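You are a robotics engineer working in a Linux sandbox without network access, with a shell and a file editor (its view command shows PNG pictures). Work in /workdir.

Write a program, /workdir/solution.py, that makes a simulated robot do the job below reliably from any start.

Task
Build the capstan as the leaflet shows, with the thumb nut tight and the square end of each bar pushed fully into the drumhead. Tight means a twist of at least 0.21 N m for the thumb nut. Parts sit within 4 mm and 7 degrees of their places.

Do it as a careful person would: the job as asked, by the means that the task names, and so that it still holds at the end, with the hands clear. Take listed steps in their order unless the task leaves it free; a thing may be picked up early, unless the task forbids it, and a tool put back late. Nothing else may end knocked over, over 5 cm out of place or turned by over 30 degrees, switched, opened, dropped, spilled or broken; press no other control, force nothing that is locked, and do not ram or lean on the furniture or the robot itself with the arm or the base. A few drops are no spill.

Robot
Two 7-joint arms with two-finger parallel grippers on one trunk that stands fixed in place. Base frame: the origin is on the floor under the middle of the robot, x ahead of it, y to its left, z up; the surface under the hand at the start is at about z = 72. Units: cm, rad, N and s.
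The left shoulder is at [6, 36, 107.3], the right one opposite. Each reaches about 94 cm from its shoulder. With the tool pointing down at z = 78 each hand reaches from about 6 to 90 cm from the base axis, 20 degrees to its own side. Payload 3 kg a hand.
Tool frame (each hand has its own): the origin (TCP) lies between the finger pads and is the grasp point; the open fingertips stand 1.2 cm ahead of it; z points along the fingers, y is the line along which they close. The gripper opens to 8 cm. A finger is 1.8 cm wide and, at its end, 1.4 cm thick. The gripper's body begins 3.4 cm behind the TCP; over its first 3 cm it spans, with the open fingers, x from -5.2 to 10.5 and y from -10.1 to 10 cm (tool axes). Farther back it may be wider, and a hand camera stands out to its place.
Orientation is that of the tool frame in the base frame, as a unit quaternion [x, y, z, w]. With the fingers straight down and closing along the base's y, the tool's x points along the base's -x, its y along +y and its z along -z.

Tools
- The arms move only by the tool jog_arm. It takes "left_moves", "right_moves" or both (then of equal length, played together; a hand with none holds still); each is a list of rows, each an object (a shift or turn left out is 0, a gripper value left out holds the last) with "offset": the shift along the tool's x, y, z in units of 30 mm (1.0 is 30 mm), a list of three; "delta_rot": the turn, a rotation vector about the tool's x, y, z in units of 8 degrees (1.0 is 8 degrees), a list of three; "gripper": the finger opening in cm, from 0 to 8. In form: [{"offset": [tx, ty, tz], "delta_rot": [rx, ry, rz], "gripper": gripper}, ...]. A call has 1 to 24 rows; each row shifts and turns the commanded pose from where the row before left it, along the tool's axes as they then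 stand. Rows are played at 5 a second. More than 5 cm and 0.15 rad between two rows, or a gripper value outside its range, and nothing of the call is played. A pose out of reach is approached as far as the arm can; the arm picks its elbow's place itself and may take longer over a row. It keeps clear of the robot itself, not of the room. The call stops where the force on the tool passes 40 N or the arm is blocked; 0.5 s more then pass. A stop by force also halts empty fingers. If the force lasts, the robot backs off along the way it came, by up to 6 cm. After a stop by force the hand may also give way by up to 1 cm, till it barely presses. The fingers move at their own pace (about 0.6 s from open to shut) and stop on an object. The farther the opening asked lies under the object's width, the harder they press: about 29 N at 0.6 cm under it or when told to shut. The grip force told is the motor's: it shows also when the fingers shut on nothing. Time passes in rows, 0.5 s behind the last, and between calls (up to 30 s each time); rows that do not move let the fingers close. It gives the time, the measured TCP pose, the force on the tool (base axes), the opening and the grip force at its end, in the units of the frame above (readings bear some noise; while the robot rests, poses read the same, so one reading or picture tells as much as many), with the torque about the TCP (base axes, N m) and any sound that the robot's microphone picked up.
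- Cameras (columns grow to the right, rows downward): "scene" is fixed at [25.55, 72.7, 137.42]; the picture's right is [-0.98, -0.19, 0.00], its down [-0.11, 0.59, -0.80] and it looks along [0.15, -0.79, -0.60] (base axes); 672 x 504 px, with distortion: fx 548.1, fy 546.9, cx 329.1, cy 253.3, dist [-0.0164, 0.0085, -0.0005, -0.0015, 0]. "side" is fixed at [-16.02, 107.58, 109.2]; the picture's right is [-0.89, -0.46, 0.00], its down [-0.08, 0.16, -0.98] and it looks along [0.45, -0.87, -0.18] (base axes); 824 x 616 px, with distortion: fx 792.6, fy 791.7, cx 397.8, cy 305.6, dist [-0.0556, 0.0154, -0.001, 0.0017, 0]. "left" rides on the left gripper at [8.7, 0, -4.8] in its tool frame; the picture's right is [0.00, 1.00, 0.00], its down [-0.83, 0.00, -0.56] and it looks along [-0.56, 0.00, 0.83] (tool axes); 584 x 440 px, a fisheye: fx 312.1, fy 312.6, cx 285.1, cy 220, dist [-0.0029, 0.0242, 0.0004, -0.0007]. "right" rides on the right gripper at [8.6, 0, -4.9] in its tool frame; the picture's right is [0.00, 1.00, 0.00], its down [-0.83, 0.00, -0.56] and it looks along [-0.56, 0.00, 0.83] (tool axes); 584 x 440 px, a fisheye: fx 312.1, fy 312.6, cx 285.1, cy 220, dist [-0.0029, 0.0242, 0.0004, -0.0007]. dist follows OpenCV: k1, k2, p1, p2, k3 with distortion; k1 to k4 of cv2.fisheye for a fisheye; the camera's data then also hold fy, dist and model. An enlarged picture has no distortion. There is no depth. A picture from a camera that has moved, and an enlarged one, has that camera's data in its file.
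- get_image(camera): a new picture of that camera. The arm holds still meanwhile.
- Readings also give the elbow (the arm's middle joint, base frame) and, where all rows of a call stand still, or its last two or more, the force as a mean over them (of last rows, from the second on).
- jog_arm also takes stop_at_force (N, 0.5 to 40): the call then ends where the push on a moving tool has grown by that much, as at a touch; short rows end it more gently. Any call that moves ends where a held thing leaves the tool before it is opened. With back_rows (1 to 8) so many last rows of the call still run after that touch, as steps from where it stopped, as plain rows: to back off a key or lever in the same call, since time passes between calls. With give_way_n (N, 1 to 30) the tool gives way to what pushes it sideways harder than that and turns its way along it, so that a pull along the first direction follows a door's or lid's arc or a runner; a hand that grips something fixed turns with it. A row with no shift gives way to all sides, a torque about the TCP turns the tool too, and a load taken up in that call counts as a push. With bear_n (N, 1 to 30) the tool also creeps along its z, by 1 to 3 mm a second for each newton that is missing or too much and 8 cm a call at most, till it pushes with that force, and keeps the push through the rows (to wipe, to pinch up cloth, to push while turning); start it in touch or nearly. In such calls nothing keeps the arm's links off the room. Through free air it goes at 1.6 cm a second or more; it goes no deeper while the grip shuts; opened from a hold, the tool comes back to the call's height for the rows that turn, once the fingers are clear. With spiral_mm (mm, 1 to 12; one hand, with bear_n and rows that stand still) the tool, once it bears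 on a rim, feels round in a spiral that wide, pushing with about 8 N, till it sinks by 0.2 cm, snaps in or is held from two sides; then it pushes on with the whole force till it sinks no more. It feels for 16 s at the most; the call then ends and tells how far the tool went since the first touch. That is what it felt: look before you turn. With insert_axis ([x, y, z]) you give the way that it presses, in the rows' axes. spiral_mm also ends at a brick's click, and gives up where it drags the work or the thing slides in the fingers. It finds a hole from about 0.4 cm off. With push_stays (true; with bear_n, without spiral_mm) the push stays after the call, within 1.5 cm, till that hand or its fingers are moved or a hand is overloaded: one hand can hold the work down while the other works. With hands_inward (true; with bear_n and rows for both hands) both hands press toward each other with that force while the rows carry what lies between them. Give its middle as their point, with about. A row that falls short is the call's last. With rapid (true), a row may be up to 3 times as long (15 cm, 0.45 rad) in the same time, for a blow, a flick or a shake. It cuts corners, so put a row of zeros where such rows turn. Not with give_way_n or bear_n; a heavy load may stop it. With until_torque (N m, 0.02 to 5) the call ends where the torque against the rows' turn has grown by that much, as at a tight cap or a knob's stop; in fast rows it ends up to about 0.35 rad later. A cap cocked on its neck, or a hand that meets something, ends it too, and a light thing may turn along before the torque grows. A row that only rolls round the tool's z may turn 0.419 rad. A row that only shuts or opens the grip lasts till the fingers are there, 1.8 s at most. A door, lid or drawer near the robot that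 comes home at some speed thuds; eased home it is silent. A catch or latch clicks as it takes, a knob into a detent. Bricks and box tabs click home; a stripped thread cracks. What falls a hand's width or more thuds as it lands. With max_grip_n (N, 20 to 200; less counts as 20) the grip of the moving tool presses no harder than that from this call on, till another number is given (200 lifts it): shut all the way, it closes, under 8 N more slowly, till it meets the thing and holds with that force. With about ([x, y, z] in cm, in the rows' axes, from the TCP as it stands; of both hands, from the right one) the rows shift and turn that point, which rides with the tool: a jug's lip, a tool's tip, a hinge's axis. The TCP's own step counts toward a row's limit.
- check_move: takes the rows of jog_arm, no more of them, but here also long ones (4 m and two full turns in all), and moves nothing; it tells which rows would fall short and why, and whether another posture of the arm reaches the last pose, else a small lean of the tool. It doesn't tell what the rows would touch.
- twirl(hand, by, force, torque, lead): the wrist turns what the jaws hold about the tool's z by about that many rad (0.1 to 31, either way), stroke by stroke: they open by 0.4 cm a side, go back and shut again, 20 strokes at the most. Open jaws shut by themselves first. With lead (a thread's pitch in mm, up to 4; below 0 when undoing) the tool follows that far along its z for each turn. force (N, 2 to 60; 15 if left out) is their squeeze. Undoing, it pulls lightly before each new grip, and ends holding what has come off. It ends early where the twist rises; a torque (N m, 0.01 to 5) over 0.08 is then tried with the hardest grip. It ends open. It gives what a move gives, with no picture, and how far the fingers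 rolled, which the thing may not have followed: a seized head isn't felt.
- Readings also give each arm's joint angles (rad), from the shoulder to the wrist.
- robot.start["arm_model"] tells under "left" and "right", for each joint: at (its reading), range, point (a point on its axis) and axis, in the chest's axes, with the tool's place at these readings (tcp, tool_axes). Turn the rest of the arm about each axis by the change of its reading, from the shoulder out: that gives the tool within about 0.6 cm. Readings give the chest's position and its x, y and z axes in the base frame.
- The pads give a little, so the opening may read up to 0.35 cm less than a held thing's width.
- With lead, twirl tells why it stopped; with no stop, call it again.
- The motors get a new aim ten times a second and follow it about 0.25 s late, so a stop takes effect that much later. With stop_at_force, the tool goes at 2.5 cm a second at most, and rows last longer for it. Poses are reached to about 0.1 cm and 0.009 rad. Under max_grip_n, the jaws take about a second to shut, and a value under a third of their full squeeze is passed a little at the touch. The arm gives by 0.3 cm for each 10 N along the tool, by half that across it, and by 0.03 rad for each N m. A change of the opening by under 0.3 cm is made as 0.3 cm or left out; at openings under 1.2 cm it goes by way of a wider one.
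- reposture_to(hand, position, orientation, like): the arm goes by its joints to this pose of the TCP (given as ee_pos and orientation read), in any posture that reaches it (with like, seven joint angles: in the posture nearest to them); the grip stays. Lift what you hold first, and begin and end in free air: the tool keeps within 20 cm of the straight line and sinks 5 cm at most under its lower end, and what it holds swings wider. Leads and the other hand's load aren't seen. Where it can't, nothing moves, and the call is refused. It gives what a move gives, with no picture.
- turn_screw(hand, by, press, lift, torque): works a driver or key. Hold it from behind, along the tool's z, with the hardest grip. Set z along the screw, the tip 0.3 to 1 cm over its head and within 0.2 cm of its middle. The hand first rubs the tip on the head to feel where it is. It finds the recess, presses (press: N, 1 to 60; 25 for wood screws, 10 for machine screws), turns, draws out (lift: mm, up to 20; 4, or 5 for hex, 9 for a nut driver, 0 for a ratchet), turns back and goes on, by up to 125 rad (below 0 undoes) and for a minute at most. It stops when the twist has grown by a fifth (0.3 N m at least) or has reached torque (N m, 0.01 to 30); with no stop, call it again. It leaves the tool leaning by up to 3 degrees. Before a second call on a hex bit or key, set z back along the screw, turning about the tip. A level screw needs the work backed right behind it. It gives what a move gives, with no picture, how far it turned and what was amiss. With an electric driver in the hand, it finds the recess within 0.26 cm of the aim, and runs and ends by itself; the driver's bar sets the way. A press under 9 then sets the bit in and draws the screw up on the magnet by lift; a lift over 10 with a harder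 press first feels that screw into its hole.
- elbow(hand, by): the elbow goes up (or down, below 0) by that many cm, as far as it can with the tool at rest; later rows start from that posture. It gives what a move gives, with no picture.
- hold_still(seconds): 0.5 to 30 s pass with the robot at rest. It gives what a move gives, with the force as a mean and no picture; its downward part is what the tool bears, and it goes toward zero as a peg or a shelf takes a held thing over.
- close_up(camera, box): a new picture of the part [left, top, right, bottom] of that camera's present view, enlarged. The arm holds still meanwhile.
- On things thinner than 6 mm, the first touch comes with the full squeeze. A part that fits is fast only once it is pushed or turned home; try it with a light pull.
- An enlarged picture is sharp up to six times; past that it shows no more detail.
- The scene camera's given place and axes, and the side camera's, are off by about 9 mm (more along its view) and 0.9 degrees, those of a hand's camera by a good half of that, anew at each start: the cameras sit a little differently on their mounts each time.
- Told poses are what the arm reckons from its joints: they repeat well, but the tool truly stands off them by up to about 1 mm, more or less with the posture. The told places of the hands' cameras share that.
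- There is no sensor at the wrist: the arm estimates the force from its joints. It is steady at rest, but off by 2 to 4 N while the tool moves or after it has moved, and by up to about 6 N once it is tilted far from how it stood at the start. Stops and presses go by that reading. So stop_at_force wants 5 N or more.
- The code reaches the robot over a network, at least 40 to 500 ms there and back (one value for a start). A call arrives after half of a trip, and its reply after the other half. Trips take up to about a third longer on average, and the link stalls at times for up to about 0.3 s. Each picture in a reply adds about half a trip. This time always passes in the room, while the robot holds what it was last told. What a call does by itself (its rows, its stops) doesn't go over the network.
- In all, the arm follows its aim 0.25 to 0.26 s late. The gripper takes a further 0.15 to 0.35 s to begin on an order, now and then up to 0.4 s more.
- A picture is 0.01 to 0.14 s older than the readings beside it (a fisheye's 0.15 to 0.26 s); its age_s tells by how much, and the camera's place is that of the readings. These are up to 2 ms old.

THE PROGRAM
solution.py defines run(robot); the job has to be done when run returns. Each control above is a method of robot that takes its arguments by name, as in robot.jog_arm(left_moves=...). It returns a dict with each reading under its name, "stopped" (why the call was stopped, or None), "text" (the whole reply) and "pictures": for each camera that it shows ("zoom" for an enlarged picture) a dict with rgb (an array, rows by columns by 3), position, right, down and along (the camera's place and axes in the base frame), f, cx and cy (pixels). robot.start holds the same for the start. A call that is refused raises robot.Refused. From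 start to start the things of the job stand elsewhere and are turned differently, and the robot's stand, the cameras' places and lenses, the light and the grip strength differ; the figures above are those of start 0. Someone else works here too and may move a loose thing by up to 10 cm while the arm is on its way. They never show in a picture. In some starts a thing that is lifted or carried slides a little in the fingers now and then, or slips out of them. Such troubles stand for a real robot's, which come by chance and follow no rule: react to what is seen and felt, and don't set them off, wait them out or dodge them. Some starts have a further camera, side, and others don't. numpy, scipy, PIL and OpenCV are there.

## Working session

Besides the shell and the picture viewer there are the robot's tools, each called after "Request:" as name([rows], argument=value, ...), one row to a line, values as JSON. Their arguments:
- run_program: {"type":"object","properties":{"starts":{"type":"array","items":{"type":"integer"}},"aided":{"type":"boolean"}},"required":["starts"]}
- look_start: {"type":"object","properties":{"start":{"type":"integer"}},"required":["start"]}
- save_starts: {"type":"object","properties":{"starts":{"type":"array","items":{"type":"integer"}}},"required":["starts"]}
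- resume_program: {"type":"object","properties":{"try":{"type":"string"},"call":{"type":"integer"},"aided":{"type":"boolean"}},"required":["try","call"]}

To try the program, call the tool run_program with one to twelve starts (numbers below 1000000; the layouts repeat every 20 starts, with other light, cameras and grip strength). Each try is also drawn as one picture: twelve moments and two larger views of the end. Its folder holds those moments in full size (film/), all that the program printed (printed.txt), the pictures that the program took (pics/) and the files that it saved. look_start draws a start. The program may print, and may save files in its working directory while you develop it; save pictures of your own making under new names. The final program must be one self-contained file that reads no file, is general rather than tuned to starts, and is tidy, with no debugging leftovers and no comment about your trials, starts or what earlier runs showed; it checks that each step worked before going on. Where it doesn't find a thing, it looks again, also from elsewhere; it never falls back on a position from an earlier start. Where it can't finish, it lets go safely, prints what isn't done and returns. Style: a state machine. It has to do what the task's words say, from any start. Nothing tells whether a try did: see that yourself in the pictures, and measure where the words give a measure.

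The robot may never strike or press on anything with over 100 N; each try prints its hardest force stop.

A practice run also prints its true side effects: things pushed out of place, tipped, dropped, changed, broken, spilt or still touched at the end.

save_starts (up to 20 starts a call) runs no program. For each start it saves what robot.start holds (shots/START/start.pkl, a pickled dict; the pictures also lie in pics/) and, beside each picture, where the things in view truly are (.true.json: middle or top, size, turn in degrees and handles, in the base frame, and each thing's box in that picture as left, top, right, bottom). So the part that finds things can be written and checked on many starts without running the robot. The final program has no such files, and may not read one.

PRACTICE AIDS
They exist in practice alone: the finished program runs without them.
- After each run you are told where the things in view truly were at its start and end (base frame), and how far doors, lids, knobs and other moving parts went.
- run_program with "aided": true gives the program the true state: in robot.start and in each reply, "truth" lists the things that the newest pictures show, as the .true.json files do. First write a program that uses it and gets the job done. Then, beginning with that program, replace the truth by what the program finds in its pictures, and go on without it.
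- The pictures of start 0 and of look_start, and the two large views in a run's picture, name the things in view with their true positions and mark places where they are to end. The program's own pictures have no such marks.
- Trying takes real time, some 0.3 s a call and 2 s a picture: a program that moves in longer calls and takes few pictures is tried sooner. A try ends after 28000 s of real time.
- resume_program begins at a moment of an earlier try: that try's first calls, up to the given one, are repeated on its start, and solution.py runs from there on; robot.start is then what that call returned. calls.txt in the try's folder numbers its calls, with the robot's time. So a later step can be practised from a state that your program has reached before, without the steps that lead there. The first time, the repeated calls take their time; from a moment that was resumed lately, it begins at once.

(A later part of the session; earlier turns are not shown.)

View /workdir/m1.png

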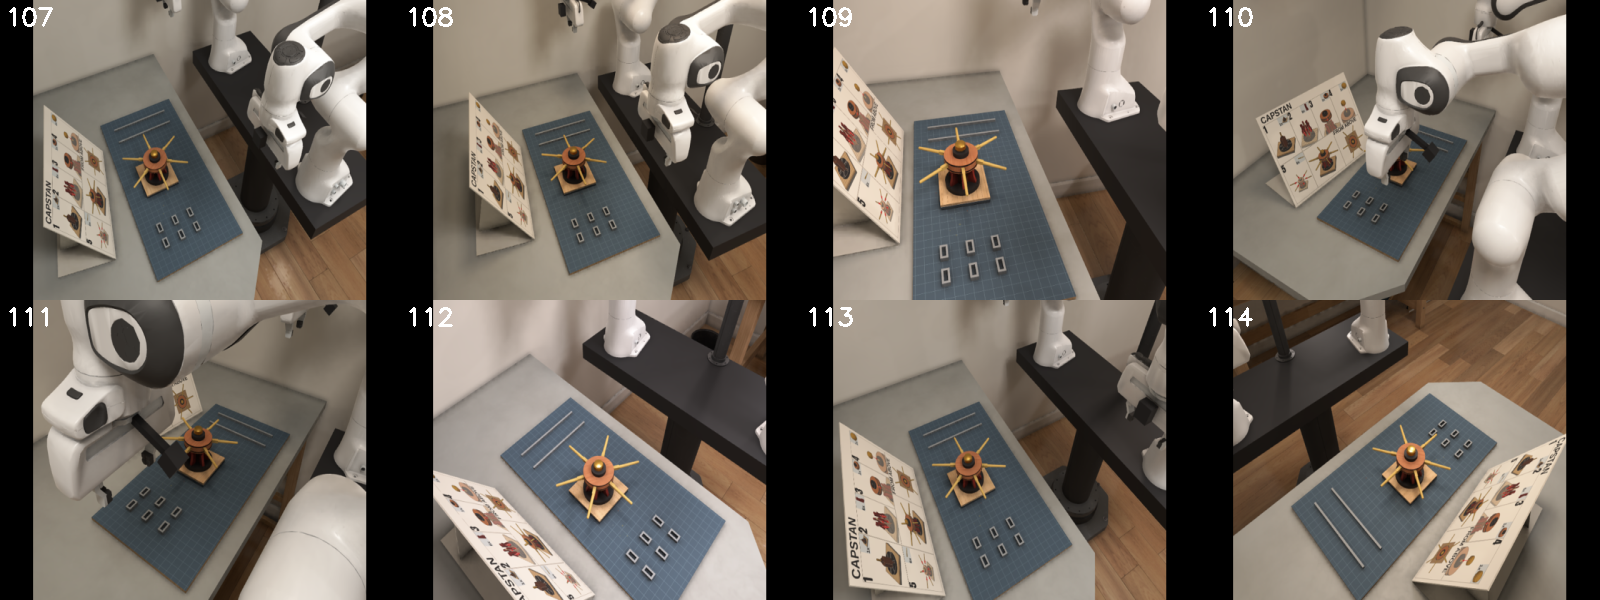

